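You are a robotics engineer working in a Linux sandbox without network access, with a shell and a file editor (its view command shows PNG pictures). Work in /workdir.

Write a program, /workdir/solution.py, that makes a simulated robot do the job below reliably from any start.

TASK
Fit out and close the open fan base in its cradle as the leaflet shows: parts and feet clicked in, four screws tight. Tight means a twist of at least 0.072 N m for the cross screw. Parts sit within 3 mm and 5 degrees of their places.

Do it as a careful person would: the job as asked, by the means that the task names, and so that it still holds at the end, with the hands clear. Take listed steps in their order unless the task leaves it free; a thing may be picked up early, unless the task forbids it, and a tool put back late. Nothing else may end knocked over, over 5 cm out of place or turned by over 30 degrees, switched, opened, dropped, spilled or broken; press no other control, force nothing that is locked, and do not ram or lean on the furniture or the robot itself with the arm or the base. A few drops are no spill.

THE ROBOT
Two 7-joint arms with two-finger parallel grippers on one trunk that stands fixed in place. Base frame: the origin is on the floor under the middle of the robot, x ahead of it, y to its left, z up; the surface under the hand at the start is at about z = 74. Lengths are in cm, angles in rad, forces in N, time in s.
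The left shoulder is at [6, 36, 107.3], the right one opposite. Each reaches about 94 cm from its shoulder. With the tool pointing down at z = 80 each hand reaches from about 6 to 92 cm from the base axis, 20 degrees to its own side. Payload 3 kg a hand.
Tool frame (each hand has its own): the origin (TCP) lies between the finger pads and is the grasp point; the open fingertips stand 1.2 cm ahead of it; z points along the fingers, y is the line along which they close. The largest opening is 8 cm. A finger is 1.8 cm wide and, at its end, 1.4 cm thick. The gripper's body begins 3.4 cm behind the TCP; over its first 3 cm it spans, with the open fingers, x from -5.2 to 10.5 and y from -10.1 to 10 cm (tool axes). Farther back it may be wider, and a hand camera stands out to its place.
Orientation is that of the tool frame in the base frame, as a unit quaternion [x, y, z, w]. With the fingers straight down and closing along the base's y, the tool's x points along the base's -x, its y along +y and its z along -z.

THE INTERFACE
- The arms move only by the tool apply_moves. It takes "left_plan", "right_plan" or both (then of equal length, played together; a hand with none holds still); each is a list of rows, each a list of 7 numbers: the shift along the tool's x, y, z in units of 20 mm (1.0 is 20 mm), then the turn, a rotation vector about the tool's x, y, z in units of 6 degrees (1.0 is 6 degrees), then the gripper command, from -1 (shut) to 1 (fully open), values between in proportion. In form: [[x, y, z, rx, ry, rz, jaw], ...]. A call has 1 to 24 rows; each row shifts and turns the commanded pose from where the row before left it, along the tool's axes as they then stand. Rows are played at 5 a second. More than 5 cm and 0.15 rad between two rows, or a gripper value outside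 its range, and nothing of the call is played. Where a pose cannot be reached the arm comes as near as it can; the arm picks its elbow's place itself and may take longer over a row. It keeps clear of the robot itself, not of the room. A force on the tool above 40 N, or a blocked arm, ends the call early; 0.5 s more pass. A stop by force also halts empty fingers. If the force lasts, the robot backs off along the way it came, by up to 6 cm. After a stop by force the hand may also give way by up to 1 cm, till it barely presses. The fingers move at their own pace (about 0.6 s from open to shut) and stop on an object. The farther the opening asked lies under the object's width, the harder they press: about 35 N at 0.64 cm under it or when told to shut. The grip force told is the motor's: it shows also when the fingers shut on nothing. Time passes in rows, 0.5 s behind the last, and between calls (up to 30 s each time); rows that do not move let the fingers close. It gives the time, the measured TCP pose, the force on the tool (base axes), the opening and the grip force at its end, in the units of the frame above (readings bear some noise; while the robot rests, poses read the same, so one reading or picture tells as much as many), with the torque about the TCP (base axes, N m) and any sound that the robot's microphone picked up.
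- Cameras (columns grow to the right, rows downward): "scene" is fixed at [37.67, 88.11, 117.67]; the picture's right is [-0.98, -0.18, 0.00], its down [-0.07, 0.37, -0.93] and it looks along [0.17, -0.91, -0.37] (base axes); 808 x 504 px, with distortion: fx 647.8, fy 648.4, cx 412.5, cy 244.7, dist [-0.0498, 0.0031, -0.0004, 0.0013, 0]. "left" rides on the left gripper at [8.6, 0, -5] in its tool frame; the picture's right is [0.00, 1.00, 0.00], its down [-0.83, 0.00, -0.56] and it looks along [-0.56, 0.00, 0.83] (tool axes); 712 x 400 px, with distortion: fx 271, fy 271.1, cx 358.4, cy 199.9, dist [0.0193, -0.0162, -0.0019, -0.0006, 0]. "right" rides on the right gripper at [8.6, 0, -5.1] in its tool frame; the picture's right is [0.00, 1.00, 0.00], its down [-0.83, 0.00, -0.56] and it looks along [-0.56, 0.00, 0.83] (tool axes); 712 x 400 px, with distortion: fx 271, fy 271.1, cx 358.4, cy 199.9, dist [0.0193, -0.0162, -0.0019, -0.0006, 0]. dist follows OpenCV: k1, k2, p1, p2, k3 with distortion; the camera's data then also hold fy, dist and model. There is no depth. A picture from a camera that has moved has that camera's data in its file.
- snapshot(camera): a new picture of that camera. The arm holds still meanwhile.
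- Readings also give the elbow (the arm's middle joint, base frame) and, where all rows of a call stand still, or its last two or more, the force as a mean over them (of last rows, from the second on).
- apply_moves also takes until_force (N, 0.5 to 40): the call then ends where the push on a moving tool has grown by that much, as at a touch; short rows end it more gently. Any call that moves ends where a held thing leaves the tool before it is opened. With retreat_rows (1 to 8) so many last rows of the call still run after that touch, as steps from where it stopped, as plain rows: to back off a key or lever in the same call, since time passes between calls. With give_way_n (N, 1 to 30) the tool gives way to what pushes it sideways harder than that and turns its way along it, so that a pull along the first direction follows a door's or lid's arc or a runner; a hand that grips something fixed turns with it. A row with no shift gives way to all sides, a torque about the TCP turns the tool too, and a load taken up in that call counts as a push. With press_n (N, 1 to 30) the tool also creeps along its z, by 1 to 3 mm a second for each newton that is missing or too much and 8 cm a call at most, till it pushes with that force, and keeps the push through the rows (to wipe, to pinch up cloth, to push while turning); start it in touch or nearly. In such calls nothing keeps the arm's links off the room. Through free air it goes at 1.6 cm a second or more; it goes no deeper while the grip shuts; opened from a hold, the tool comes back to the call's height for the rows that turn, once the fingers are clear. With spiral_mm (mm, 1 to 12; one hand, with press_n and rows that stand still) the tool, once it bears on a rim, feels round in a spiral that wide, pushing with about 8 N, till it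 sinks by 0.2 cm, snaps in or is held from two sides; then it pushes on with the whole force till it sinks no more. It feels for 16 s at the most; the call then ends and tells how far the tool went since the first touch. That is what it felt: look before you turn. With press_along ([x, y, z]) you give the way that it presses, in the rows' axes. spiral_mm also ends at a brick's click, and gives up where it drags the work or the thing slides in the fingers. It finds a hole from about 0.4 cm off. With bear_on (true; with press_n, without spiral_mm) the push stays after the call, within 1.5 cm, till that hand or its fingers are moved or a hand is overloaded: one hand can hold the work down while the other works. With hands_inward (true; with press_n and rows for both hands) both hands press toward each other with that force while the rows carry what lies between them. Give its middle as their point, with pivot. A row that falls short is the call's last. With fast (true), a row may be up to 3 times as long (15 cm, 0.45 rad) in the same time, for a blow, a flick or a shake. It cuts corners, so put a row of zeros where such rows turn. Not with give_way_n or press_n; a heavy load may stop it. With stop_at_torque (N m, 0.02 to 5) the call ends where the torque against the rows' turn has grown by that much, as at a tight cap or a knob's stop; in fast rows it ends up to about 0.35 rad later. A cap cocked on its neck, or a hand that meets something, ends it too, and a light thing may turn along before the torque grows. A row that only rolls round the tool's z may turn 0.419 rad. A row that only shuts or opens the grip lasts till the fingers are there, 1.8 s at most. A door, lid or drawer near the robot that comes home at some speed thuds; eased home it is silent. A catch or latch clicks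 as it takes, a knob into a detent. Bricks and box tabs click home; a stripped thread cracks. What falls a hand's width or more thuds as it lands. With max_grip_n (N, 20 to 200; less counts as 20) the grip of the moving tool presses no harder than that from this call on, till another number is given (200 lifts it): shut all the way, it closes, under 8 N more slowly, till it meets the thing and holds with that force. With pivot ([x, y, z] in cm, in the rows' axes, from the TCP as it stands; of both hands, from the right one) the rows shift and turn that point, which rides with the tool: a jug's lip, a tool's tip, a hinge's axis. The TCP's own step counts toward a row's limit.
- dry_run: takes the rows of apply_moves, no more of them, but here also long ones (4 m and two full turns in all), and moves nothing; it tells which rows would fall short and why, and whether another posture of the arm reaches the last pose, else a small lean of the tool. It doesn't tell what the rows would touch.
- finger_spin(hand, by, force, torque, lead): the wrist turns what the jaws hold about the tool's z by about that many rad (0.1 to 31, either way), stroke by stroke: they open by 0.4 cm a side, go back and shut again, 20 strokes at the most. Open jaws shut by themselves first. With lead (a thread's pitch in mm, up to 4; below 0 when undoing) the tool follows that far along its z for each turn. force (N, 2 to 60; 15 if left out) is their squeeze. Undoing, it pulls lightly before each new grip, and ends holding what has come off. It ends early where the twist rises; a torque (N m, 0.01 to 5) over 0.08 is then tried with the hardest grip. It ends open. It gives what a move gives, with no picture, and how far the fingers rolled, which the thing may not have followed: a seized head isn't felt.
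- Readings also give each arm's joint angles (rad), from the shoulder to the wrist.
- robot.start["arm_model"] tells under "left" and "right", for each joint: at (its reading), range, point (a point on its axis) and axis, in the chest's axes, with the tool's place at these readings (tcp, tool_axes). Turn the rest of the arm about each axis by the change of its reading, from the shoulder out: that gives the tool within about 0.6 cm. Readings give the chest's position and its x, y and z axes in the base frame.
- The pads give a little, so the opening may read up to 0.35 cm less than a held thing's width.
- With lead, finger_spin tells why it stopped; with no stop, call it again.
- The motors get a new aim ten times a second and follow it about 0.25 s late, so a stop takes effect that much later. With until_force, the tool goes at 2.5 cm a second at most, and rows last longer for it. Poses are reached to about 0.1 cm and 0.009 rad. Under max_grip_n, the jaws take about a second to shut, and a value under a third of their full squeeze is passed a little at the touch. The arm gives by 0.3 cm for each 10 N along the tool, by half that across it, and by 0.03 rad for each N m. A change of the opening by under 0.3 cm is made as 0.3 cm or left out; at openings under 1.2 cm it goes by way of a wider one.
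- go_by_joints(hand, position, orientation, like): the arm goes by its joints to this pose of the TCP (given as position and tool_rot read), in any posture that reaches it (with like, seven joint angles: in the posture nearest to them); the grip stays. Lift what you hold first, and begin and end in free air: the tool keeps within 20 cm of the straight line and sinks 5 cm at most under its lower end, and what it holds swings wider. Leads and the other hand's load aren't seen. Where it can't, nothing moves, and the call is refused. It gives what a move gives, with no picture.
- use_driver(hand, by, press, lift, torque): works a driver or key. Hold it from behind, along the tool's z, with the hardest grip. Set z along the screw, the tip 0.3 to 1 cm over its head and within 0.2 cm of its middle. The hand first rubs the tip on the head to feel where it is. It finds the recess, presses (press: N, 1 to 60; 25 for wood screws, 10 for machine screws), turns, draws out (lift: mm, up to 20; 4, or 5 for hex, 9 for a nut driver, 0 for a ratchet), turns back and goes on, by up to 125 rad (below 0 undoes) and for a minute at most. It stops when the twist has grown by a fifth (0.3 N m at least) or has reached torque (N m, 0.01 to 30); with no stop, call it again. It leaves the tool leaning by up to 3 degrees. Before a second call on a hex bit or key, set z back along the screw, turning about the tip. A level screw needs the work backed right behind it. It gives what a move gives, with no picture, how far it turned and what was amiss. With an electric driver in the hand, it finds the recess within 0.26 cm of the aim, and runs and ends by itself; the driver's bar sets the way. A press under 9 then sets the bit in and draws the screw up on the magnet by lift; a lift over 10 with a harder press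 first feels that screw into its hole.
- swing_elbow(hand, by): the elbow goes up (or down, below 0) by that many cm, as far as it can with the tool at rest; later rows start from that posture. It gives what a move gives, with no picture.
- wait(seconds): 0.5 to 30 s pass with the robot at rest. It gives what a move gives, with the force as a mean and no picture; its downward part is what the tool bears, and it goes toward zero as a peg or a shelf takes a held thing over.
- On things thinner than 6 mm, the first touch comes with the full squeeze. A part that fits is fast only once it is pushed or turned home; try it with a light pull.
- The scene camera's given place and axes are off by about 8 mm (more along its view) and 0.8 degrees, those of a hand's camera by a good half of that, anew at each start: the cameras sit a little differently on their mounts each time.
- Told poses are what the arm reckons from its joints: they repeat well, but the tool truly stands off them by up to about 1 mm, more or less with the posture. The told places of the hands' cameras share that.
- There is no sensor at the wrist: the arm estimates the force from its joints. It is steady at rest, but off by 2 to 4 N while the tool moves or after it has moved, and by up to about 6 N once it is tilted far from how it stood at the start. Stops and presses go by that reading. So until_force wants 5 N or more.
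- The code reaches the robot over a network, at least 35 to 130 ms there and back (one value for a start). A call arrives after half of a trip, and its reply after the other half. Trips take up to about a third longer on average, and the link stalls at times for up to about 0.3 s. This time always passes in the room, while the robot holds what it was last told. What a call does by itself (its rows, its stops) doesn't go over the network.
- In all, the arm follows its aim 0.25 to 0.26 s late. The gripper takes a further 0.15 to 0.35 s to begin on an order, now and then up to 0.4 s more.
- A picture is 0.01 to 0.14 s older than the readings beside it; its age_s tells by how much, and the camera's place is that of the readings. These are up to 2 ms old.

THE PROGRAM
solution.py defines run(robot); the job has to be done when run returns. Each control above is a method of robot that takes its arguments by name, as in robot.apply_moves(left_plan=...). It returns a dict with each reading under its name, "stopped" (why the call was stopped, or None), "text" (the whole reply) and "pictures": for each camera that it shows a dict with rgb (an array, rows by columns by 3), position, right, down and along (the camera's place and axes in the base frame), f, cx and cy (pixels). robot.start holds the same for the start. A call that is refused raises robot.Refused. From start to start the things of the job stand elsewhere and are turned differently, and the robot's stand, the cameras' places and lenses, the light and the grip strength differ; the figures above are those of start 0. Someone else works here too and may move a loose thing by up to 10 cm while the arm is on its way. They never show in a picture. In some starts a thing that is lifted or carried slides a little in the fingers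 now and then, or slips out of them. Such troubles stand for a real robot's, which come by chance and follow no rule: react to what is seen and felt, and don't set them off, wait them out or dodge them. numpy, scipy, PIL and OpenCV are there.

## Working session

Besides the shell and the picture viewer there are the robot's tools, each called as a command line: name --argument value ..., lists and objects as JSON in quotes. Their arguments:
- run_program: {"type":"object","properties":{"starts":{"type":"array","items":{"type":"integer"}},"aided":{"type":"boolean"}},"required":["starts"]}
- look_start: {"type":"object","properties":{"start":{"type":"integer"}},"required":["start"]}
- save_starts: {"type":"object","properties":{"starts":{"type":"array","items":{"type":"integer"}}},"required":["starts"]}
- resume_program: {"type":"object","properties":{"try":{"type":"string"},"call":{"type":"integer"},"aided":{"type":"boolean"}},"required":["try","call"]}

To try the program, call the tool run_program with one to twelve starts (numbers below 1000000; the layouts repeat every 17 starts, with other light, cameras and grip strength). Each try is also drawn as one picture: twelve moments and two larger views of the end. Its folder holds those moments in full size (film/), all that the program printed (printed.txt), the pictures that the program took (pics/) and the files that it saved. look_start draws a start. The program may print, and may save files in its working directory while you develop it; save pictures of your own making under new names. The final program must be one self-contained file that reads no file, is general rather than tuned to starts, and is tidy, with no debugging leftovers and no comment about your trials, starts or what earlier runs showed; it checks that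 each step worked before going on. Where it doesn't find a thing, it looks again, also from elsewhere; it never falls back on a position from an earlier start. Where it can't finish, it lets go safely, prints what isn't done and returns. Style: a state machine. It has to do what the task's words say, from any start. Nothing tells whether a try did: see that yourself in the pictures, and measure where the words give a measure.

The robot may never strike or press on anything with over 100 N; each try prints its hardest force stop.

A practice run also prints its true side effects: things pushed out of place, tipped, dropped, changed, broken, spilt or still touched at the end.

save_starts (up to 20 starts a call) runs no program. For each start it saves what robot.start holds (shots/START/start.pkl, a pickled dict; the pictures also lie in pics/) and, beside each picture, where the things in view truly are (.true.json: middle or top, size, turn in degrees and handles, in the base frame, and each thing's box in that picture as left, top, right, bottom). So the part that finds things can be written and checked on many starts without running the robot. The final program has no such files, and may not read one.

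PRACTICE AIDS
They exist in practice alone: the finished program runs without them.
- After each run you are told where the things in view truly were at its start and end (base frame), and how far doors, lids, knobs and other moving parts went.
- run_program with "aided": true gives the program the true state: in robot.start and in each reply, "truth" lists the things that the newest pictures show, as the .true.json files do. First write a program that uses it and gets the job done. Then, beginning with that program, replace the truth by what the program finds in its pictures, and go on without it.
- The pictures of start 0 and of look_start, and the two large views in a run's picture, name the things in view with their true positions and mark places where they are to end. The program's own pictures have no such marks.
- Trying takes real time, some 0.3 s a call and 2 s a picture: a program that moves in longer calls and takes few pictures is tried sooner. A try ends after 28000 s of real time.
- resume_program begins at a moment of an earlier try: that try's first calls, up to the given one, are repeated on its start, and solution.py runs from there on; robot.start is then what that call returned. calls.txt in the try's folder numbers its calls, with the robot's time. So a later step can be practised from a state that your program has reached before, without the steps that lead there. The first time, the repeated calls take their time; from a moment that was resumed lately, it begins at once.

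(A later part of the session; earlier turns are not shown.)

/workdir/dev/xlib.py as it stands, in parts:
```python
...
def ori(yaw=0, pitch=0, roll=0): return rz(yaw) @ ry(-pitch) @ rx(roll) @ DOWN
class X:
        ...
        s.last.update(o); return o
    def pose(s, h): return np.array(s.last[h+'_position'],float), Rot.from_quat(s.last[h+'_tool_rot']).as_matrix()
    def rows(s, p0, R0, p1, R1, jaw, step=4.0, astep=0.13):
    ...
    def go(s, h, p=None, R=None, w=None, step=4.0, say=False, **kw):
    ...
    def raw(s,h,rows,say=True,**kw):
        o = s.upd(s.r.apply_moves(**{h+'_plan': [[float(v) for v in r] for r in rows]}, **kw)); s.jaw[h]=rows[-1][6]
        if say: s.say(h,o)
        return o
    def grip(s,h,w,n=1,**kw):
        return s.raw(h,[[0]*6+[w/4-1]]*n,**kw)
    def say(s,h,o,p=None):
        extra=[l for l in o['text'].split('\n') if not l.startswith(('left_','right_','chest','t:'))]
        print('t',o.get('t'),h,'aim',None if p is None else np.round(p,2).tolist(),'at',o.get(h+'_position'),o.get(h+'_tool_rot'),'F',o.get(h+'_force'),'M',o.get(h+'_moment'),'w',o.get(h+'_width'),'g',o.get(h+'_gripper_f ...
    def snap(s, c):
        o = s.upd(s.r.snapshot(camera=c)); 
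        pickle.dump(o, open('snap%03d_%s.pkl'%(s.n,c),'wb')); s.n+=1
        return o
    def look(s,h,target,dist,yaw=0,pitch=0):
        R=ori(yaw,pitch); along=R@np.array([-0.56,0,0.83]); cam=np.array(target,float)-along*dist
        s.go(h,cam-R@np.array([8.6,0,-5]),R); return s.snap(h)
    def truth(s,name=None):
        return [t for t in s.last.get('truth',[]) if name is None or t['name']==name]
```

View /tmp/m.png

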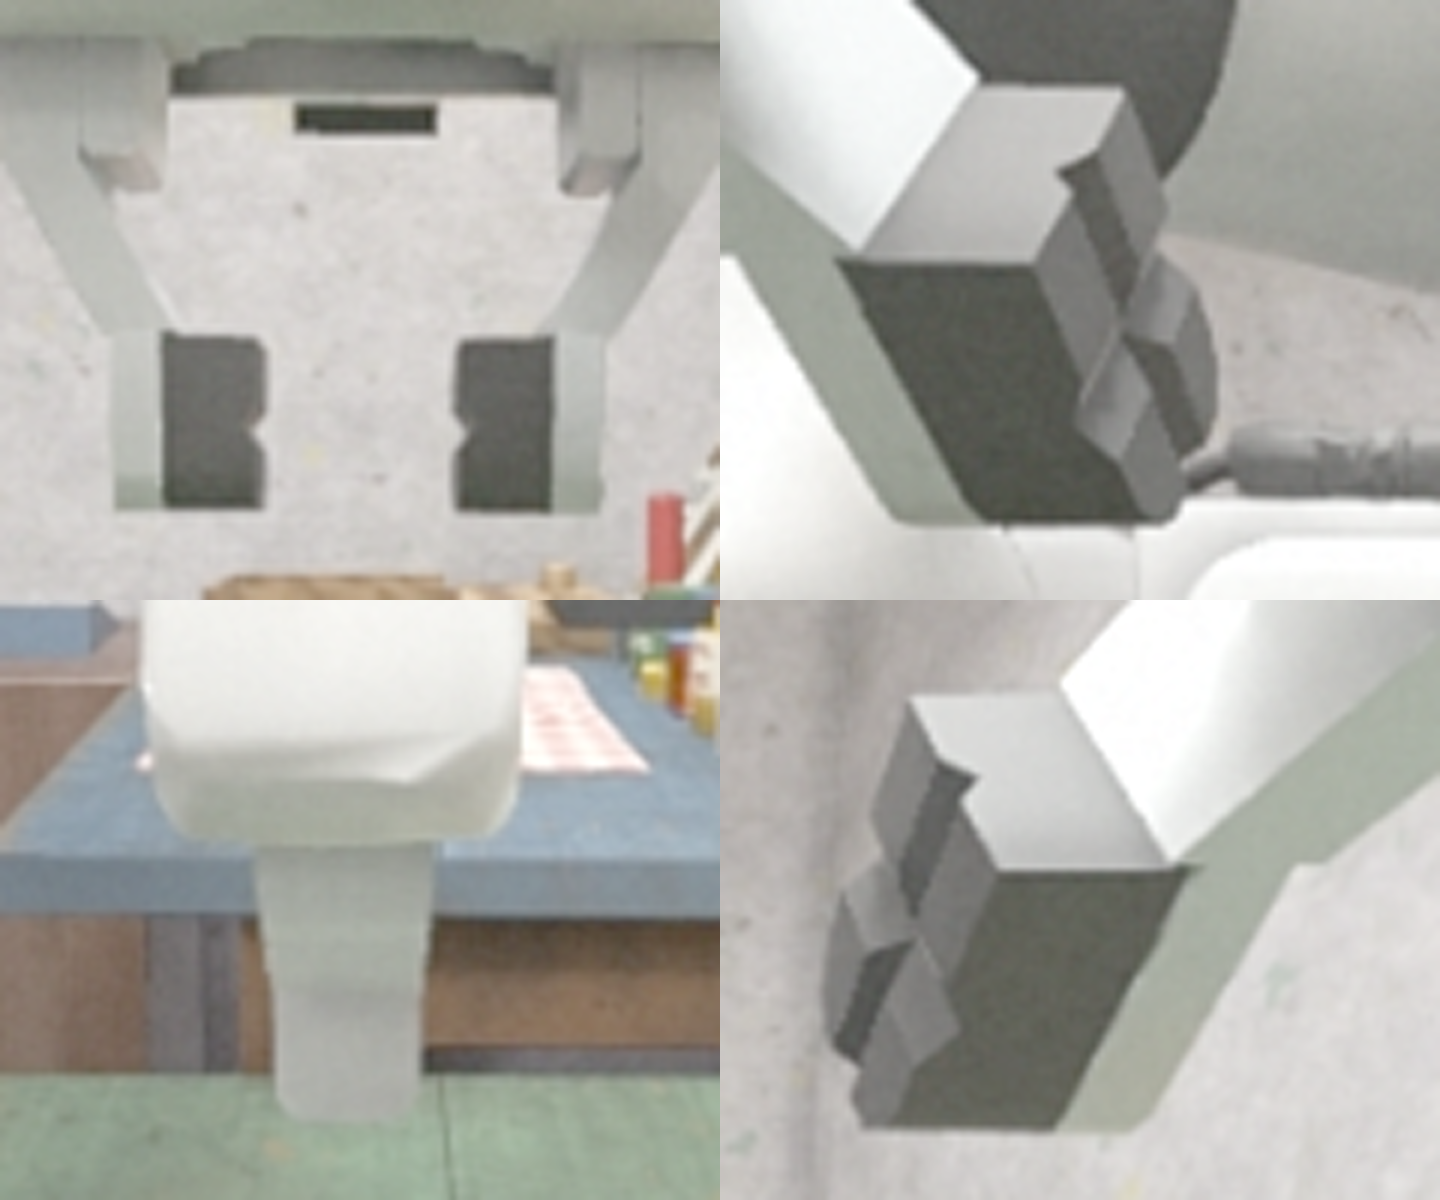

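```bash
cd /workdir && cat > dev/geo.py <<'E'
import numpy as np, cv2, json, glob
from scipy.spatial.transform import Rotation as Rot
from scipy.optimize import least_squares
class View:
    def __init__(s, pic, corr=None):
        s.rgb=pic['rgb']; s.p0=np.array(pic['position'],float)
        R=np.column_stack([pic['right'],pic['down'],pic['along']]); u,_,v=np.linalg.svd(R); s.R0=u@v
        s.K=np.array([[pic['f'],0,pic['cx']],[0,pic.get('fy',pic['f']),pic['cy']],[0,0,1.]]); s.dist=np.array(pic.get('dist',[0]*5),float)
        s.set(np.zeros(6) if corr is None else corr)
    def set(s,c):
        s.p=s.p0+s.R0@c[:3]; s.R=s.R0@Rot.from_rotvec(c[3:6]).as_matrix(); return s
    def proj(s,P):
        c=(np.asarray(P,float)-s.p)@s.R; z=np.maximum(c[...,2],1e-3); x=c[...,0]/z; y=c[...,1]/z
        k1,k2,p1,p2,k3=s.dist; r2=np.minimum(x*x+y*y,2.8); g=1+r2*(k1+r2*(k2+r2*k3))
        return np.stack([s.K[0,0]*(x*g+2*p1*x*y+p2*(r2+2*x*x))+s.K[0,2], s.K[1,1]*(y*g+p1*(r2+2*y*y)+2*p2*x*y)+s.K[1,2]],-1)
    def ray(s,uv):
        uv=np.asarray(uv,float); n=cv2.undistortPointsIter(uv.reshape(-1,1,2),s.K,s.dist,None,None,(3,30,1e-9)).reshape(-1,2)
        d=np.c_[n,np.ones(len(n))]@s.R.T; d/=np.linalg.norm(d,axis=1)[:,None]; return d.reshape(uv.shape[:-1]+(3,))
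    def hit(s,uv,z):
        d=s.ray(uv); return s.p+d*((z-s.p[2])/d[...,2])[...,None]
    def top(s,c,hx,hy,res):
        # rows: -x, cols: -y
        xs=c[0]-np.arange(-round(hx/res),round(hx/res)+1)*res; ys=c[1]-np.arange(-round(hy/res),round(hy/res)+1)*res
        P=np.stack(np.broadcast_arrays(xs[:,None],ys[None,:],c[2]),-1); uv=s.proj(P).astype(np.float32)
        return cv2.remap(s.rgb,uv[...,0],uv[...,1],cv2.INTER_CUBIC),P
def load(f,corr=None):
    d=json.load(open(f[:-4]+'.json')); d['rgb']=cv2.imread(f)[...,::-1].copy(); v=View(d,corr); v.name=f; return v
def tri(obs):
    A=np.zeros((3,3));b=np.zeros(3)
    for v,uv in obs:
        d=v.ray(uv); M=np.eye(3)-np.outer(d,d); A+=M; b+=M@v.p
    return np.linalg.solve(A,b)
def grid(img,P,step=1.0):
    img=img.copy(); xs=P[:,0,0]; ys=P[0,:,1]
    for x in np.arange(np.ceil(xs.min()/step)*step,xs.max(),step):
        r=int(np.argmin(abs(xs-x))); img[r,::4]=(0,255,255); cv2.putText(img,'%g'%x,(0,r),0,0.35,(255,255,0),1)
    for y in np.arange(np.ceil(ys.min()/step)*step,ys.max(),step):
        r=int(np.argmin(abs(ys-y))); img[::4,r]=(0,255,255); cv2.putText(img,'%g'%y,(r,10),0,0.35,(255,255,0),1)
    return img
def save(f,img): cv2.imwrite(f,np.ascontiguousarray(img[...,::-1]))
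E
cat > dev/ba1.py <<'E'
from geo import *
import pickle
fs=sorted(glob.glob('../runs/003_start0/pics/*_left.png'))[:23]+['../runs/002_start0/pics/%03d_left.png'%i for i in (16,18,22,25,28,31)]
V=[load(f) for f in fs]
v=load('../runs/002_start0/pics/016_left.png')
def px(a,b): return [619-a/2,349-(b-600)/2]
F=[]
for a,b in [(220,825),(221,970),(788,836),(788,953)]: F.append(['boss',v.hit(px(a,b),79.6)])
for a,b in [(221,732),(223,1062),(812,728),(812,1059)]: F.append(['dot',v.hit(px(a,b),75.25)])
for a,b in [(986,735),(986,833),(986,930),(986,1027)]: F.append(['hole',v.hit(px(a,b),76)])
v=load('../runs/002_start0/pics/022_left.png')
for a,b in [(220,153),(214,214),(465,150),(474,198),(241,182),(414,134),(425,220)]: F.append(['hole',v.hit([711-a,399-b],74.1)])
def tmpl(kind,res):
    R={'boss':.62,'dot':.62,'hole':.5}[kind]; n=int(R/res); r=np.hypot(*np.mgrid[-n:n+1,-n:n+1])*res
    e=lambda a:np.clip((a-r)/0.08+.5,0,1)
    return {'boss':e(.5)-1.3*e(.22),'dot':e(.35),'hole':-e(.22)}[kind].astype(np.float32)
def meas(v,kind,P,rad):
    res=.025; T=tmpl(kind,res); n=T.shape[0]//2
    uv=v.proj(P)
    if not(15<uv[0]<697 and 15<uv[1]<385): return None
    im,G=v.top(P,rad+n*res,rad+n*res,res); g=im.astype(np.float32)[...,2 if kind=='dot' else 0]
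    m=cv2.matchTemplate(g,T,cv2.TM_CCOEFF_NORMED); i,j=np.unravel_index(m.argmax(),m.shape)
    if m[i,j]<.75 or i in(0,len(m)-1) or j in (0,len(m)-1): return None
    f=lambda a,b,c:(a-c)/(2*(a-2*b+c))
    return v.proj(G[i+n,j+n]-res*np.array([f(*m[i-1:i+2,j]),f(*m[i,j-1:j+2]),0]))
c=np.zeros(6); X=np.array([f[1] for f in F])
for rad in (1.3,.6,.3):
    O=[(k,i,meas(v,F[i][0],X[i],rad)) for k,v in enumerate(V) for i in range(len(F))]; O=[o for o in O if o[2] is not None]
    def res(x):
        for v in V: v.set(x[:6])
        Y=x[6:].reshape(-1,3); U=[v.proj(Y) for v in V]
        return np.concatenate([U[k][i]-uv for k,i,uv in O])
    r=least_squares(res,np.r_[c,X.ravel()],loss='soft_l1',f_scale=.5,x_scale='jac'); c=r.x[:6]; X=r.x[6:].reshape(-1,3); e=res(r.x).reshape(-1,2)
    print(len(O),np.sqrt((e**2).mean()),np.median(abs(e)),c.round(4))
for f,x in zip(F,X): print(f[0],x.round(3))
for k in range(len(V)):
    m=[j for j,o in enumerate(O) if o[0]==k]
    if m: print(k,len(m),e[m].mean(0).round(2),e[m].std(0).round(2),end=' | ')
pickle.dump((c,X),open('ba1.pkl','wb'))
E
cd dev && python3 ba1.py
```

```text
272 0.26776573212988636 0.14853542578940448 [-0.3091  0.0396 -0.1672  0.0083  0.0018  0.0044]
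253 0.2697350759045791 0.15465571445228932 [-0.3087  0.0409 -0.1652  0.0083  0.0018  0.0044]
254 0.26979891674036005 0.15444411955380133 [-0.3087  0.0413 -0.1665  0.0083  0.0018  0.0044]
boss [94433.492 42242.85  97874.045]
boss [56.42  21.128 79.571]
boss [60.941  1.582 79.56 ]
boss [56.935  1.591 79.571]
dot [65.921 23.491 75.26 ]
dot [51.925 23.491 75.255]
dot [65.946 -1.495 75.219]
dot [51.939 -1.497 75.243]
hole [65.443 -8.319 75.8  ]
hole [61.439 -8.315 75.809]
hole [57.44  -8.306 75.811]
hole [53.458 -8.301 75.819]
hole [79.261 21.191 74.138]
hole [74.275 21.014 74.125]
hole [79.481  1.677 74.08 ]
hole [75.473  1.553 74.096]
hole [76.817 19.296 74.148]
hole [80.93   5.647 74.097]
hole [73.735  5.385 74.084]
0 16 [-0.11 -0.03] [0.08 0.08] | 1 12 [ 0.29 -0.14] [0.1  0.07] | 2 14 [ 0.08 -0.19] [0.08 0.09] | 3 14 [-0.23 -0.18] [0.11 0.14] | 4 13 [-0.15  0.28] [0.1  0.28] | 5 14 [0.08 0.2 ] [0.11 0.1 ] | 6 13 [ 0.1  -0.07] [0.1  0.13] | 7 11 [-0.03  0.03] [0.1  0.12] | 8 10 [-0.02 -0.08] [0.12 0.13] | 9 6 [-0.   -0.01] [0.13 0.08] | 10 5 [ 0.07 -0.24] [0.18 0.02] | 11 2 [ 0.64 -0.9 ] [0.17 0.05] | 12 6 [ 0.02 -0.34] [0.17 0.38] | 13 8 [0.25 0.11] [0.26 0.19] | 14 4 [-0.32  0.1 ] [0.09 0.06] | 15 7 [-0.    0.15] [0.06 0.06] | 16 9 [ 0.29 -0.32] [0.08 0.09] | 17 6 [-0.41 -0.26] [0.12 0.09] | 18 8 [0.45 0.  ] [0.29 0.1 ] | 19 9 [0.12 0.32] [0.1  0.08] | 20 11 [0.02 0.01] [0.1  0.15] | 21 8 [-0.05  0.33] [0.08 0.09] | 22 7 [-0.5 -0.5] [0.06 0.11] | 23 10 [0.18 0.45] [0.07 0.12] | 24 15 [-0.21  0.11] [0.18 0.13] | 25 10 [-0.11  0.03] [0.2 0.1] | 26 1 [ 0.81 -0.16] [0. 0.] | 27 1 [-0.22  0.39] [0. 0.] | 28 4 [0.23 0.53] [0.54 0.51] | 
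```

```bash
cd /workdir/dev && cat > t1.py <<'E'
from geo import *
import pickle
c,X=pickle.load(open('ba1.pkl','rb'))
ims=[]
for n in (32,34,37):
    v=load('../runs/003_start0/pics/%03d_left.png'%n,c); print(v.p)
    im,P=v.top([58.94,11,77.6],2.6,8.5,0.0125); P=P-[58.94,11,0]
    im=np.clip((im.astype(float)-60)*1.4,0,255).astype(np.uint8)
    ims.append(grid(im,P))
save('/tmp/m.png',np.vstack(ims))
E
python3 t1.py
```

```text
[51.5829343  10.48068484 89.02049204]
[58.90790311 10.58084869 91.1963697 ]
[57.37620069 18.08462656 89.04185995]
```

View /tmp/m.png

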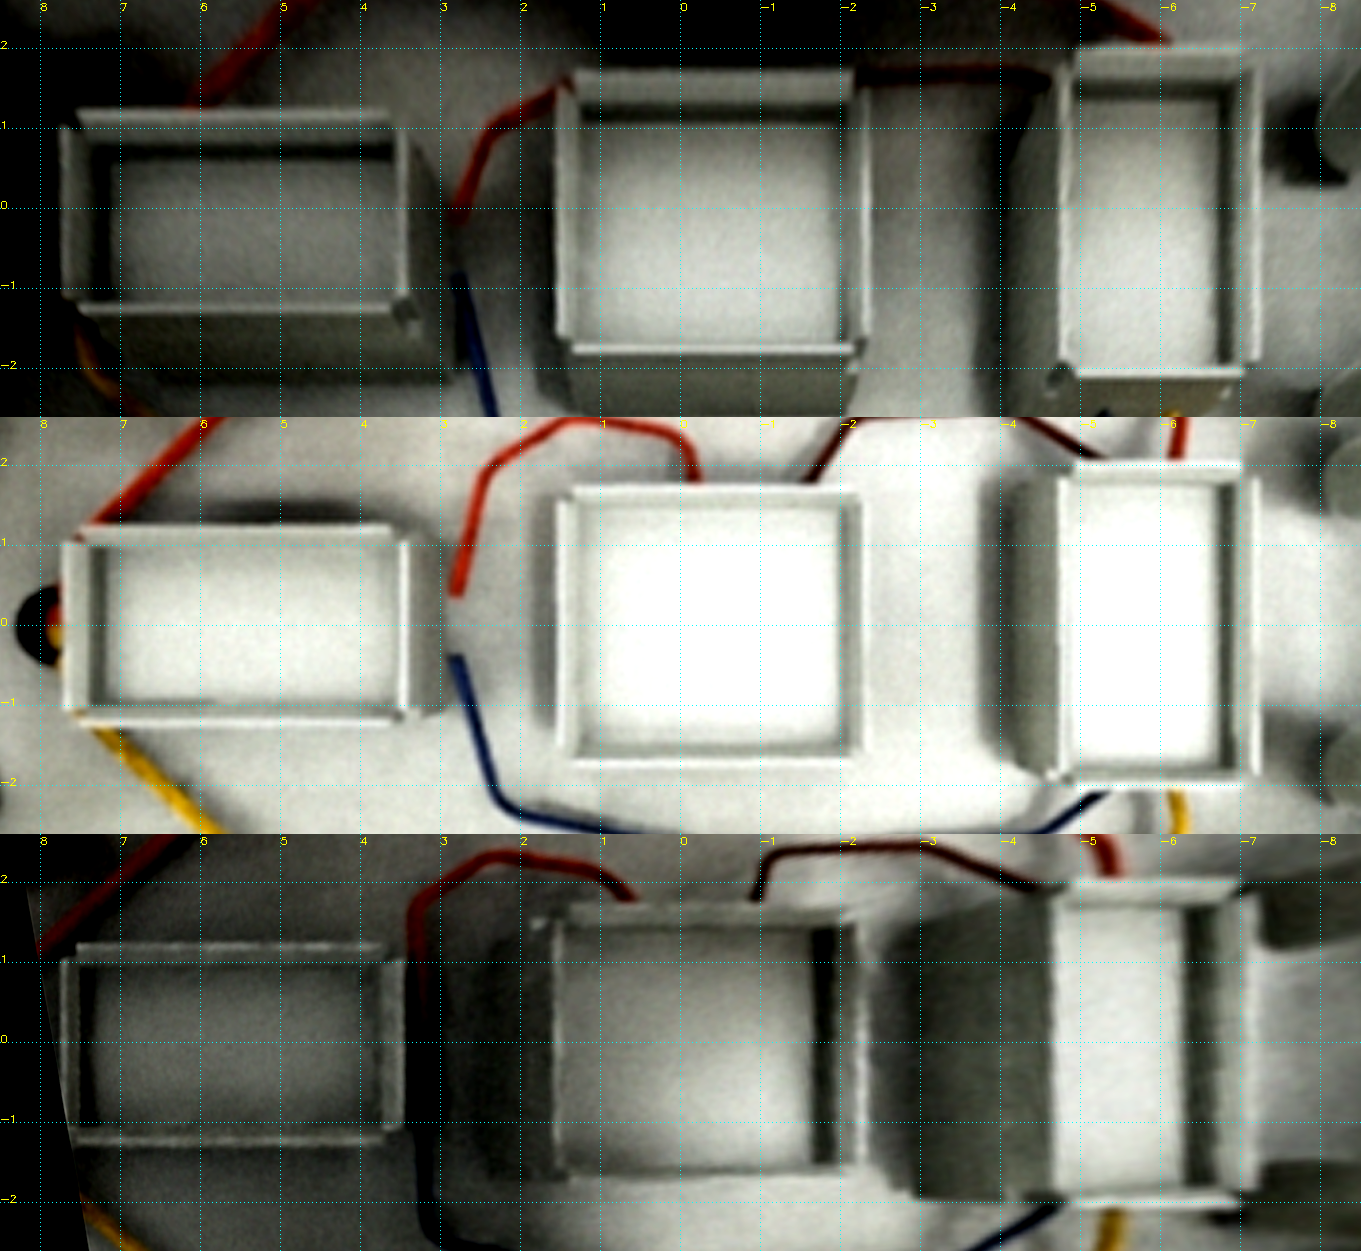

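```bash
cd /workdir/dev
cat > t1.py <<'E'
from geo import *
import pickle
c,X=pickle.load(open('ba1.pkl','rb'))
v=load('../runs/003_start0/pics/041_left.png',c); print(v.p)
v=load('../runs/003_start0/pics/003_left.png',c); print(v.p)
im,P=v.top([58.94,-7,75.81],10,8,0.03); P=P-[58.94,11,0]; a=grid(im,P)
v=load('../runs/002_start0/pics/022_left.png',c); print(v.p)
im,P=v.top([77,11,75.3],3.33,3.5,0.01); b=grid(im,P)
save('/tmp/m.png',np.hstack([a,b]))
E
python3 t1.py
```

```text
[58.99839726  2.70217174 91.28869341]
[ 58.92875807  10.73166332 102.32767933]
[69.45955245 10.68146575 93.72142789]
```

View /tmp/m.png

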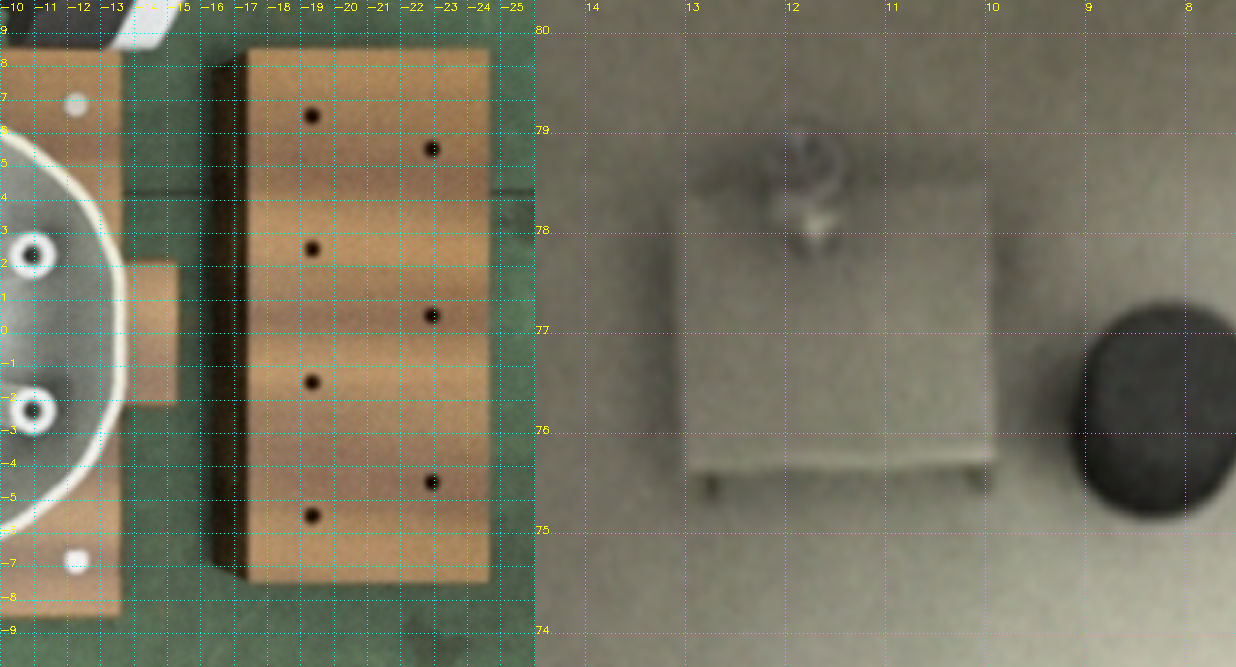

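```bash
cd /workdir && cat >> dev/xlib.py <<'E'
    def fine(s,h,p,R=None,w=None,tol=0.03,**kw):
        p=np.array(p,float); R=s.pose(h)[1] if R is None else R
        for i in range(4):
            o=s.go(h,p,R,w,**kw); e=s.pose(h)[0]-p
            if np.linalg.norm(e)<tol or o['stopped']: break
        return o
    def press(s,h,n,rows=5,**kw): return s.raw(h,[[0]*6+[s.jaw[h]]]*rows,press_n=n,**kw)
    def up(s,h,dz,**kw): return s.go(h,s.pose(h)[0]+[0,0,dz],**kw)
E
sed -i "s/if not l.startswith(('left_','right_','chest','t:'))/if not l.startswith(('left_','right_','chest','t:','left joints','right joints'))/" dev/xlib.py
cat > dev/e3.py <<'E'
def run(robot):
    x=X(robot); L='left'
    x.go('right',[45,-40,105],ori())
    B=np.array([58.94,11,0])
    def part(name,c,yaw,dy,yaw2,w):
        print('==',name)
        x.go(L,[c[0],c[1],88],ori(yaw),w+1.5)
        x.fine(L,[c[0],c[1],76.2],ori(yaw),say=True)
        x.grip(L,0)
        x.up(L,10)
        x.go(L,B+[0,dy,86],ori(yaw2))
        x.fine(L,B+[0,dy,80.2],ori(yaw2),say=True)
        x.snap(L)
        x.go(L,B+[0,dy,78.5],ori(yaw2),step=0.2,until_force=6,say=True)
        x.press(L,12)
        x.press(L,25)
        x.grip(L,w+1)
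        x.up(L,8); x.snap(L); print(x.truth(name))
    a=np.radians(99)
    part('run capacitor',[66.2-.35*np.cos(a),35.2-.35*np.sin(a)],99,5.6,-90,2)
    part('speed switch',[40.8,10.6],-137,-.4,-90,3)
    part('terminal block',[46.1,19.6],15,-5.9,-90,3.6)
    print('== screw')
    x.go(L,[70,11,88],ori(0),2.5)
    x.go(L,[78,11.7,82],ori(0))
    x.fine(L,[77.97,11.7,77.6],ori(0),say=True)
    x.snap(L)
    x.grip(L,0); x.up(L,6); x.snap(L); print(x.truth('cross screw'))
    x.go(L,B+[6.5,-19.31,84],ori(0))
    x.fine(L,B+[6.5,-19.31,78.4],ori(0))
    x.snap(L)
    x.go(L,B+[6.5,-19.31,77.0],ori(0),step=.2,until_force=6,say=True)
    x.grip(L,2.5); x.up(L,6); x.snap(L); print(x.truth('cross screw'))
    print('== foot')
    x.go(L,[76.3,8.2,83],ori(-90),3.5)
    x.fine(L,[76.27,8.2,76.2],ori(-90),say=True); x.snap(L)
    x.grip(L,0); x.up(L,7); x.snap(L); print(x.truth('rubber foot'))
    x.go(L,B+[5.5,-22.92,84],ori(-90))
    x.fine(L,B+[5.5,-22.92,78.3],ori(-90))
    x.look('right',B+[5.5,-22.92,77],20,90,30); x.go('right',[45,-40,105],ori())
    x.snap(L)
    x.go(L,B+[5.5,-22.92,77.0],ori(-90),step=.2,until_force=6,say=True)
    x.grip(L,3.5); x.up(L,6); x.snap(L); print(x.truth('rubber foot'))
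    print('== plate')
    x.go(L,[77.1,11.45,83],ori(2),5)
    x.fine(L,[77.1,11.45,75.5],ori(2),say=True); x.snap(L)
    x.grip(L,0); x.up(L,8); x.snap(L); print(x.truth('hanger plate'))
    x.go(L,B+[0,.45,84],ori(0))
    x.fine(L,B+[0,.45,81.8],ori(0)); x.snap(L); print(x.truth('hanger plate'))
    x.go(L,B+[0,.45,80.5],ori(0),step=.2,until_force=6,say=True)
    x.grip(L,5); x.up(L,8); x.snap(L); print(x.truth('hanger plate'))
E
cat dev/xlib.py dev/e3.py > solution.py
```

```text
(no output)
```

run_program --starts '[0]' --aided true

```text
start 0: the program ran to its end; ended at 155 s after 122 calls; force stops 0; side effects: none; picture: runs/004_start0/film.png
truly, at the start (base frame, cm): hanger plate middle [77.2, 11.0, 74.6], turned -88.0 degrees; run capacitor middle [66.2, 35.2, 74.9], turned 99.0 degrees; speed switch middle [40.8, 10.6, 75.0], turned -137.0 degrees; terminal block middle [46.1, 19.6, 74.9], turned 15.0 degrees; cross screw middle [45.8, -16.2, 74.8], turned -137.0 degrees; cross screw middle [78.0, 11.7, 76.1], turned -107.0 degrees; cross screw middle [44.9, -8.1, 74.8], turned 162.0 degrees; cross screw middle [45.2, 8.5, 74.8], turned -24.0 degrees; rubber foot middle [76.3, 8.2, 75.1], turned 172.0 degrees; rubber foot middle [77.6, -5.3, 75.0], turned 141.0 degrees; rubber foot middle [73.2, -1.6, 75.0], turned 88.0 degrees; red screwdriver middle [57.7, -23.3, 75.5], turned -18.0 degrees; open fan base middle [59.0, 11.0, 77.5], turned -90.0 degrees; sleeve bush middle [58.5, -31.5, 74.7], turned -90.0 degrees; felt ring middle [52.5, -31.5, 74.7], turned -90.0 degrees; shaft spacer middle [64.5, -31.5, 74.6], turned -90.0 degrees
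truly, at the end (base frame, cm): hanger plate middle [59.0, 10.9, 80.4], turned -90.0 degrees; run capacitor middle [58.0, 29.3, 75.0], turned -111.0 degrees; speed switch middle [40.8, 10.6, 75.0], turned -137.0 degrees; cross screw middle [45.8, -16.2, 74.8], turned -137.0 degrees; cross screw middle [65.5, -8.4, 76.0], turned -107.0 degrees; cross screw middle [44.9, -8.1, 74.8], turned 162.0 degrees; cross screw middle [45.2, 8.5, 74.8], turned -24.0 degrees; rubber foot middle [64.5, -11.9, 76.4], turned 170.0 degrees; rubber foot middle [77.6, -5.3, 75.0], turned 141.0 degrees; rubber foot middle [73.2, -1.6, 75.0], turned 88.0 degrees; open fan base middle [59.1, 10.9, 77.5], turned -90.0 degrees; studded end shield middle [55.0, -42.0, 78.1], turned -84.0 degrees; felt ring middle [52.5, -31.5, 74.7], turned -90.0 degrees; sleeve bush middle [58.5, -31.5, 74.7], turned -90.0 degrees; fan base leaflet middle [94.6, 10.9, 87.3], turned -90.0 degrees; red screwdriver middle [57.7, -23.3, 75.5], turned -18.0 degrees
left hand): the force on the tool changed by as much as was asked; the commanded pose now lies on the row's line, as far along as the tool got ["stopped in row 6 (left hand): the force on the tool changed by as much as was asked; the commanded pose now lies on the row's line, as far along as the tool got"]
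t 136.9 left aim None at [64.45, -11.91, 77.8] [0.708, 0.706, -0.001, 0.001] F [-1.3, -0.1, 0.2] M [0.02, -0.11, 0.07] w 3.51 g 0.1 stop None []
[{'name': 'rubber foot', 'centre': [64.5, -11.9, 76.4], 'size': [1.8, 1.8, 1.9], 'yaw': 170.0, 'tilt': 0, 'foot_top_z': [75.4, 77.3]}, {'name': 'rubber foot', 'centre': [77.6, -5.3, 75.0], 'size': [1.8, 1.8, 1.9], 'yaw': 141.0, 'tilt': 0, 'foot_top_z': [74.0, 75.9]}, {'name': 'rubber foot', 'centre': [73.2, -1.6, 75.0], 'size': [1.8, 1.8, 1.9], 'yaw': 88.0, 'tilt': 0, 'foot_top_z': [74.0, 75.9]}]
== plate
t 142.0 left aim [77.1, 11.45, 75.5] at [77.12, 11.54, 75.52] [-0.019, 1.0, 0.001, 0.001] F [-0.8, 0.7, -0.4] M [-0.07, -0.1, -0.1] w 5.0 g 0.0 stop None []
t 142.8 left aim [77.1, 11.45, 75.5] at [77.12, 11.46, 75.4] [-0.015, 1.0, 0.001, 0.001] F [-0.7, 1.2, -0.2] M [-0.06, 0.01, 0.02] w 5.0 g 0.0 stop None []
t 143.5 left aim [77.1, 11.45, 75.5] at [77.12, 11.46, 75.5] [-0.015, 1.0, 0.001, 0.001] F [-1.0, 1.6, -0.7] M [-0.12, -0.05, -0.03] w 5.0 g 0.1 stop None []
t 145.3 left aim None at [77.11, 11.46, 75.5] [-0.019, 1.0, 0.001, 0.001] F [-0.2, -0.2, -1.7] M [0.21, 0.01, -0.03] w 3.17 g 34.7 stop None []
[{'name': 'hanger plate', 'centre': [77.2, 11.0, 82.5], 'size': [22.4, 12.1, 1.3], 'yaw': -88.0, 'tilt': 0, 'foot_top_z': [81.8, 83.3]}]
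[{'name': 'hanger plate', 'centre': [59.0, 11.0, 80.9], 'size': [22.4, 12.1, 1.3], 'yaw': -90.0, 'tilt': 0, 'foot_top_z': [80.2, 81.6]}]
t 152.5 left aim [58.94, 11.45, 80.5] at [58.87, 11.43, 81.31] [0.0, 1.0, 0.0, 0.0] F [-1.7, 0.6, -3.0] M [-0.14, -0.04, 0.03] w 3.17 g 35.1 stop stopped in row 5 (left hand): the force on the tool changed by as much as was asked; the commanded pose now lies on the row's line, as far along as the tool got ["stopped in row 5 (left hand): the force on the tool changed by as much as was asked; the commanded pose now lies on the row's line, as far along as the tool got"]
t 153.6 left aim None at [58.91, 11.44, 81.32] [0.0, 1.0, 0.0, 0.001] F [-0.5, 0.2, -1.2] M [-0.11, -0.01, -0.08] w 4.98 g 0.0 stop None []
[{'name': 'hanger plate', 'centre': [59.0, 10.9, 80.4], 'size': [22.4, 12.1, 1.3], 'yaw': -90.0, 'tilt': 2, 'foot_top_z': [79.6, 81.2]}]
```

```bash
cd /workdir && sed -i "s/'stop',o\['stopped'\],extra)/[e[:150].replace('the force on the tool changed by as much as was asked; the commanded pose now lies on the row','TOUCH')[:120] for e in extra])/" dev/xlib.py; sed -i 's/o=s.go(h,p,R,w,\*\*kw); e=s.pose(h)\[0\]-p/say=kw.pop("say",False) if i==0 else say; o=s.go(h,p,R,w,**kw); e=s.pose(h)[0]-p/; s/            if np.linalg.norm(e)<tol or o\[.stopped.\]: break/&\n        if say: s.say(h,o,p)/' dev/xlib.py; sed -e 's/ M \[[^]]*\]//; s/the force on the tool changed.*/TOUCH/; s/ \[[-0-9., ]*\] F/ F/' runs/004_start0/printed.txt | cut -c1-210 | head -64
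```

```text
== run capacitor
t 6.3 left aim [66.25, 34.85, 76.2] at [66.24, 34.88, 76.25] F [-1.5, -0.2, -0.4] w 3.55 g 0.2 stop None []
t 7.1 left aim [66.25, 34.85, 76.2] at [66.24, 34.8, 76.11] F [-1.4, 1.0, -0.9] w 3.55 g 0.0 stop None []
t 7.8 left aim [66.25, 34.85, 76.2] at [66.24, 34.89, 76.24] F [-0.8, 0.9, -1.4] w 3.55 g 0.1 stop None []
t 8.6 left aim [66.25, 34.85, 76.2] at [66.23, 34.88, 76.14] F [-1.7, 0.6, -0.1] w 3.55 g 0.1 stop None []
t 9.9 left aim None at [66.23, 34.88, 76.13] F [-1.6, 0.7, -0.3] w 1.91 g 35.2 stop None []
t 14.4 left aim [58.94, 16.6, 80.2] at [63.81, 28.79, 86.14] F [-1.2, -0.1, -0.6] w 1.91 g 34.6 stop None ['left hand out of reach, approached as far as the arm can: row 1 (row 1: joint 7 at its end (1 is at th
t 15.2 left aim [58.94, 16.6, 80.2] at [63.81, 28.79, 86.15] F [-1.5, 0.1, -0.4] w 1.91 g 34.9 stop None ['left hand out of reach, approached as far as the arm can: row 1 (row 1: joint 7 at its end (1 is at the
t 16.0 left aim [58.94, 16.6, 80.2] at [63.81, 28.8, 86.15] F [-1.5, 0.1, -0.3] w 1.91 g 35.3 stop None ['left hand out of reach, approached as far as the arm can: row 1 (row 1: joint 7 at its end (1 is at the 
t 16.7 left aim [58.94, 16.6, 80.2] at [63.81, 28.8, 86.15] F [-1.4, 0.0, -0.4] w 1.91 g 35.2 stop None ['left hand out of reach, approached as far as the arm can: row 1 (row 1: joint 7 at its end (1 is at the 
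t 34.3 left aim [58.94, 16.6, 78.5] at [61.43, 24.16, 85.74] F [-0.6, -0.3, -0.4] w 1.91 g 35.0 stop None []
t 35.9 left aim None at [61.59, 24.02, 83.45] F [-1.0, 1.9, 0.0] w 1.91 g 35.1 stop None []
t 37.4 left aim None at [61.85, 24.17, 81.76] F [-1.0, 6.7, 19.5] w 1.91 g 34.6 stop None []
t 39.4 left aim None at [61.85, 24.18, 81.96] F [-1.7, 0.4, -0.6] w 3.0 g 0.2 stop None []
[{'name': 'run capacitor', 'centre': [58.0, 29.3, 75.0], 'size': [4.5, 2.0, 1.8], 'yaw': -111.0, 'tilt': 90, 'foot_top_z': [74.0, 76.0]}]
== speed switch
t 42.2 left aim [40.8, 10.6, 76.2] at [61.77, 23.81, 84.4] F [-2.5, 0.9, -0.7] w 4.51 g 0.1 stop None ['left hand out of reach, approached as far as the arm can: row 1 (row 1: joint 7 at its end (1 is at the sh
t 43.0 left aim [40.8, 10.6, 76.2] at [61.77, 23.81, 84.4] F [-2.5, 0.9, -0.5] w 4.51 g 0.0 stop None ['left hand out of reach, approached as far as the arm can: row 1 (row 1: joint 7 at its end (1 is at the sh
t 43.7 left aim [40.8, 10.6, 76.2] at [61.77, 23.81, 84.39] F [-2.5, 0.9, -0.6] w 4.51 g 0.2 stop None ['left hand out of reach, approached as far as the arm can: row 1 (row 1: joint 7 at its end (1 is at the s
t 44.5 left aim [40.8, 10.6, 76.2] at [61.77, 23.81, 84.4] F [-2.6, 1.0, -0.6] w 4.51 g 0.0 stop None ['left hand out of reach, approached as far as the arm can: row 1 (row 1: joint 7 at its end (1 is at the sh
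t 45.7 left aim None at [61.77, 23.81, 84.4] F [-2.6, 1.0, -0.6] w 0.0 g 26.5 stop None []
t 47.9 left aim [58.94, 10.6, 80.2] at [61.71, 23.59, 86.64] F [-1.2, 1.0, -0.3] w 0.0 g 27.4 stop None ['left hand out of reach, approached as far as the arm can: row 1 (row 1: joint 7 at its end (1 is at the 
t 48.7 left aim [58.94, 10.6, 80.2] at [61.71, 23.59, 86.64] F [-1.1, 1.1, -0.3] w 0.0 g 27.2 stop None ['left hand out of reach, approached as far as the arm can: row 1 (row 1: joint 7 at its end (1 is at the 
t 49.4 left aim [58.94, 10.6, 80.2] at [61.71, 23.59, 86.64] F [-1.1, 1.1, -0.3] w 0.0 g 27.0 stop None ['left hand out of reach, approached as far as the arm can: row 1 (row 1: joint 7 at its end (1 is at the 
t 50.2 left aim [58.94, 10.6, 80.2] at [61.71, 23.59, 86.64] F [-1.2, 0.9, -0.2] w 0.0 g 27.3 stop None ['left hand out of reach, approached as far as the arm can: row 1 (row 1: joint 7 at its end (1 is at the 
t 66.4 left aim [58.94, 10.6, 78.5] at [59.1, 21.52, 86.15] F [-1.0, 0.5, -0.8] w 0.0 g 27.3 stop None []
t 67.9 left aim None at [59.34, 21.16, 84.05] F [-0.4, 0.5, 0.2] w 0.0 g 27.4 stop None []
t 69.5 left aim None at [59.76, 20.64, 81.15] F [-0.3, -0.1, 0.2] w 0.0 g 27.0 stop None []
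t 70.8 left aim None at [59.35, 19.71, 81.16] F [-11.8, -17.8, 3.2] w 3.7 g 0.1 stop None []
[{'name': 'speed switch', 'centre': [40.8, 10.6, 75.0], 'size': [3.4, 3.0, 2.1], 'yaw': -137.0, 'tilt': 0, 'foot_top_z': [74.0, 76.1]}]
== terminal block
t 77.3 left aim [46.1, 19.6, 76.2] at [46.1, 19.52, 76.29] F [-0.7, -0.8, -0.7] w 5.06 g 0.0 stop None []
t 78.0 left aim [46.1, 19.6, 76.2] at [46.11, 19.64, 76.16] F [-0.8, 1.0, -0.7] w 5.06 g 0.1 stop None []
t 78.8 left aim [46.1, 19.6, 76.2] at [46.11, 19.63, 76.16] F [-0.9, 1.0, -0.5] w 5.06 g 0.1 stop None []
t 79.5 left aim [46.1, 19.6, 76.2] at [46.11, 19.53, 76.26] F [-1.7, 1.0, -0.7] w 5.06 g 0.0 stop None []
t 81.2 left aim None at [46.11, 19.53, 76.27] F [-1.8, 0.8, -0.5] w 3.51 g 34.6 stop None []
t 87.0 left aim [58.94, 5.1, 80.2] at [58.97, 5.07, 80.15] F [-0.9, 1.0, -1.7] w 3.51 g 34.6 stop None []
t 87.9 left aim [58.94, 5.1, 80.2] at [58.96, 5.16, 80.24] F [-1.2, 0.6, -0.9] w 3.51 g 34.6 stop None []
t 88.7 left aim [58.94, 5.1, 80.2] at [58.97, 5.1, 80.21] F [-2.2, 0.7, -1.1] w 3.51 g 34.6 stop None []
t 89.4 left aim [58.94, 5.1, 80.2] at [58.9, 5.08, 80.17] F [-0.9, 0.6, -0.7] w 3.51 g 34.5 stop None []
t 90.9 left aim [58.94, 5.1, 78.5] at [58.96, 5.08, 79.83] F [0.0, 0.4, -0.6] w 3.51 g 34.4 stop stopped in row 5 (left hand): TOUCH
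t 92.5 left aim None at [58.99, 5.05, 79.83] F [-4.3, 1.2, 12.2] w 3.51 g 34.6 stop None []
t 94.0 left aim None at [59.02, 4.96, 79.7] F [-6.7, 0.1, 23.1] w 3.51 g 34.8 stop None []
t 95.8 left aim None at [59.03, 4.98, 79.7] F [-1.0, -0.8, 1.9] w 4.62 g 0.1 stop None []
[{'name': 'terminal block', 'centre': [59.1, 4.9, 78.2], 'size': [2.0, 3.6, 1.9], 'yaw': -89.0, 'tilt': 19, 'foot_top_z': [77.0, 79.4]}]
== screw
t 102.0 left aim [77.97, 11.7, 77.6] at [78.07, 11.74, 77.57] F [-1.7, 0.7, 0.2] w 2.52 g 0.0 stop None []
t 102.7 left aim [77.97, 11.7, 77.6] at [77.96, 11.72, 77.58] F [-0.9, 0.0, 1.4] w 2.52 g 0.0 stop None []
t 103.9 left aim None at [77.96, 11.72, 77.57] F [-0.8, 0.0, 1.5] w 0.78 g 35.1 stop None []
[{'name': 'cross screw', 'centre': [45.8, -16.2, 74.8], 'size': [0.9, 0.9, 1.6], 'yaw': -137.0, 'tilt': 0, 'foot_top_z': [74.0, 75.6]}, {'name': 'cross screw', 'centre': [78.0, 11.7, 82.2], 'size': [0.9, 0.9, 1
t 112.0 left aim [65.44, -8.31, 77.0] at [65.44, -8.36, 77.55] F [-2.3, 0.4, 1.4] w 0.78 g 35.1 stop stopped in row 7 (left hand): TOUCH
t 113.1 left aim None at [65.45, -8.35, 77.55] F [-2.3, 0.5, 0.8] w 2.48 g 0.0 stop None []
[{'name': 'cross screw', 'centre': [45.8, -16.2, 74.8], 'size': [0.9, 0.9, 1.6], 'yaw': -137.0, 'tilt': 0, 'foot_top_z': [74.0, 75.6]}, {'name': 'cross screw', 'centre': [65.5, -8.4, 76.0], 'size': [0.9, 0.9, 1
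== foot
t 118.2 left aim [76.27, 8.2, 76.2] at [76.31, 8.23, 76.33] F [-2.1, 2.0, 0.4] w 3.49 g 0.1 stop None []
t 119.0 left aim [76.27, 8.2, 76.2] at [76.27, 8.2, 76.16] F [-0.9, 0.8, -0.1] w 3.49 g 0.0 stop None []
t 119.7 left aim [76.27, 8.2, 76.2] at [76.28, 8.1, 76.17] F [-1.1, -0.3, -0.2] w 3.49 g 0.1 stop None []
t 120.5 left aim [76.27, 8.2, 76.2] at [76.28, 8.26, 76.15] F [-1.2, 0.3, -0.2] w 3.49 g 0.0 stop None []
t 121.7 left aim None at [76.29, 8.22, 76.16] F [-0.4, 1.0, -0.1] w 1.6 g 35.1 stop None []
[{'name': 'rubber foot', 'centre': [76.3, 8.3, 82.1], 'size': [1.8, 1.8, 1.9], 'yaw': 171.0, 'tilt': 1, 'foot_top_z': [81.1, 83.0]}, {'name': 'rubber foot', 'centre': [77.6, -5.3, 75.0], 'size': [1.8, 1.8, 1.9]
t 135.8 left aim [64.44, -11.92, 77.0] at [64.46, -11.9, 77.8] F [-1.1, 0.1, 0.4] w 1.6 g 34.7 stop stopped in row 6 (left hand): TOUCH
t 136.9 left aim None at [64.45, -11.91, 77.8] F [-1.3, -0.1, 0.2] w 3.51 g 0.1 stop None []
[{'name': 'rubber foot', 'centre': [64.5, -11.9, 76.4], 'size': [1.8, 1.8, 1.9], 'yaw': 170.0, 'tilt': 0, 'foot_top_z': [75.4, 77.3]}, {'name': 'rubber foot', 'centre': [77.6, -5.3, 75.0], 'size': [1.8, 1.8, 1.
== plate
```

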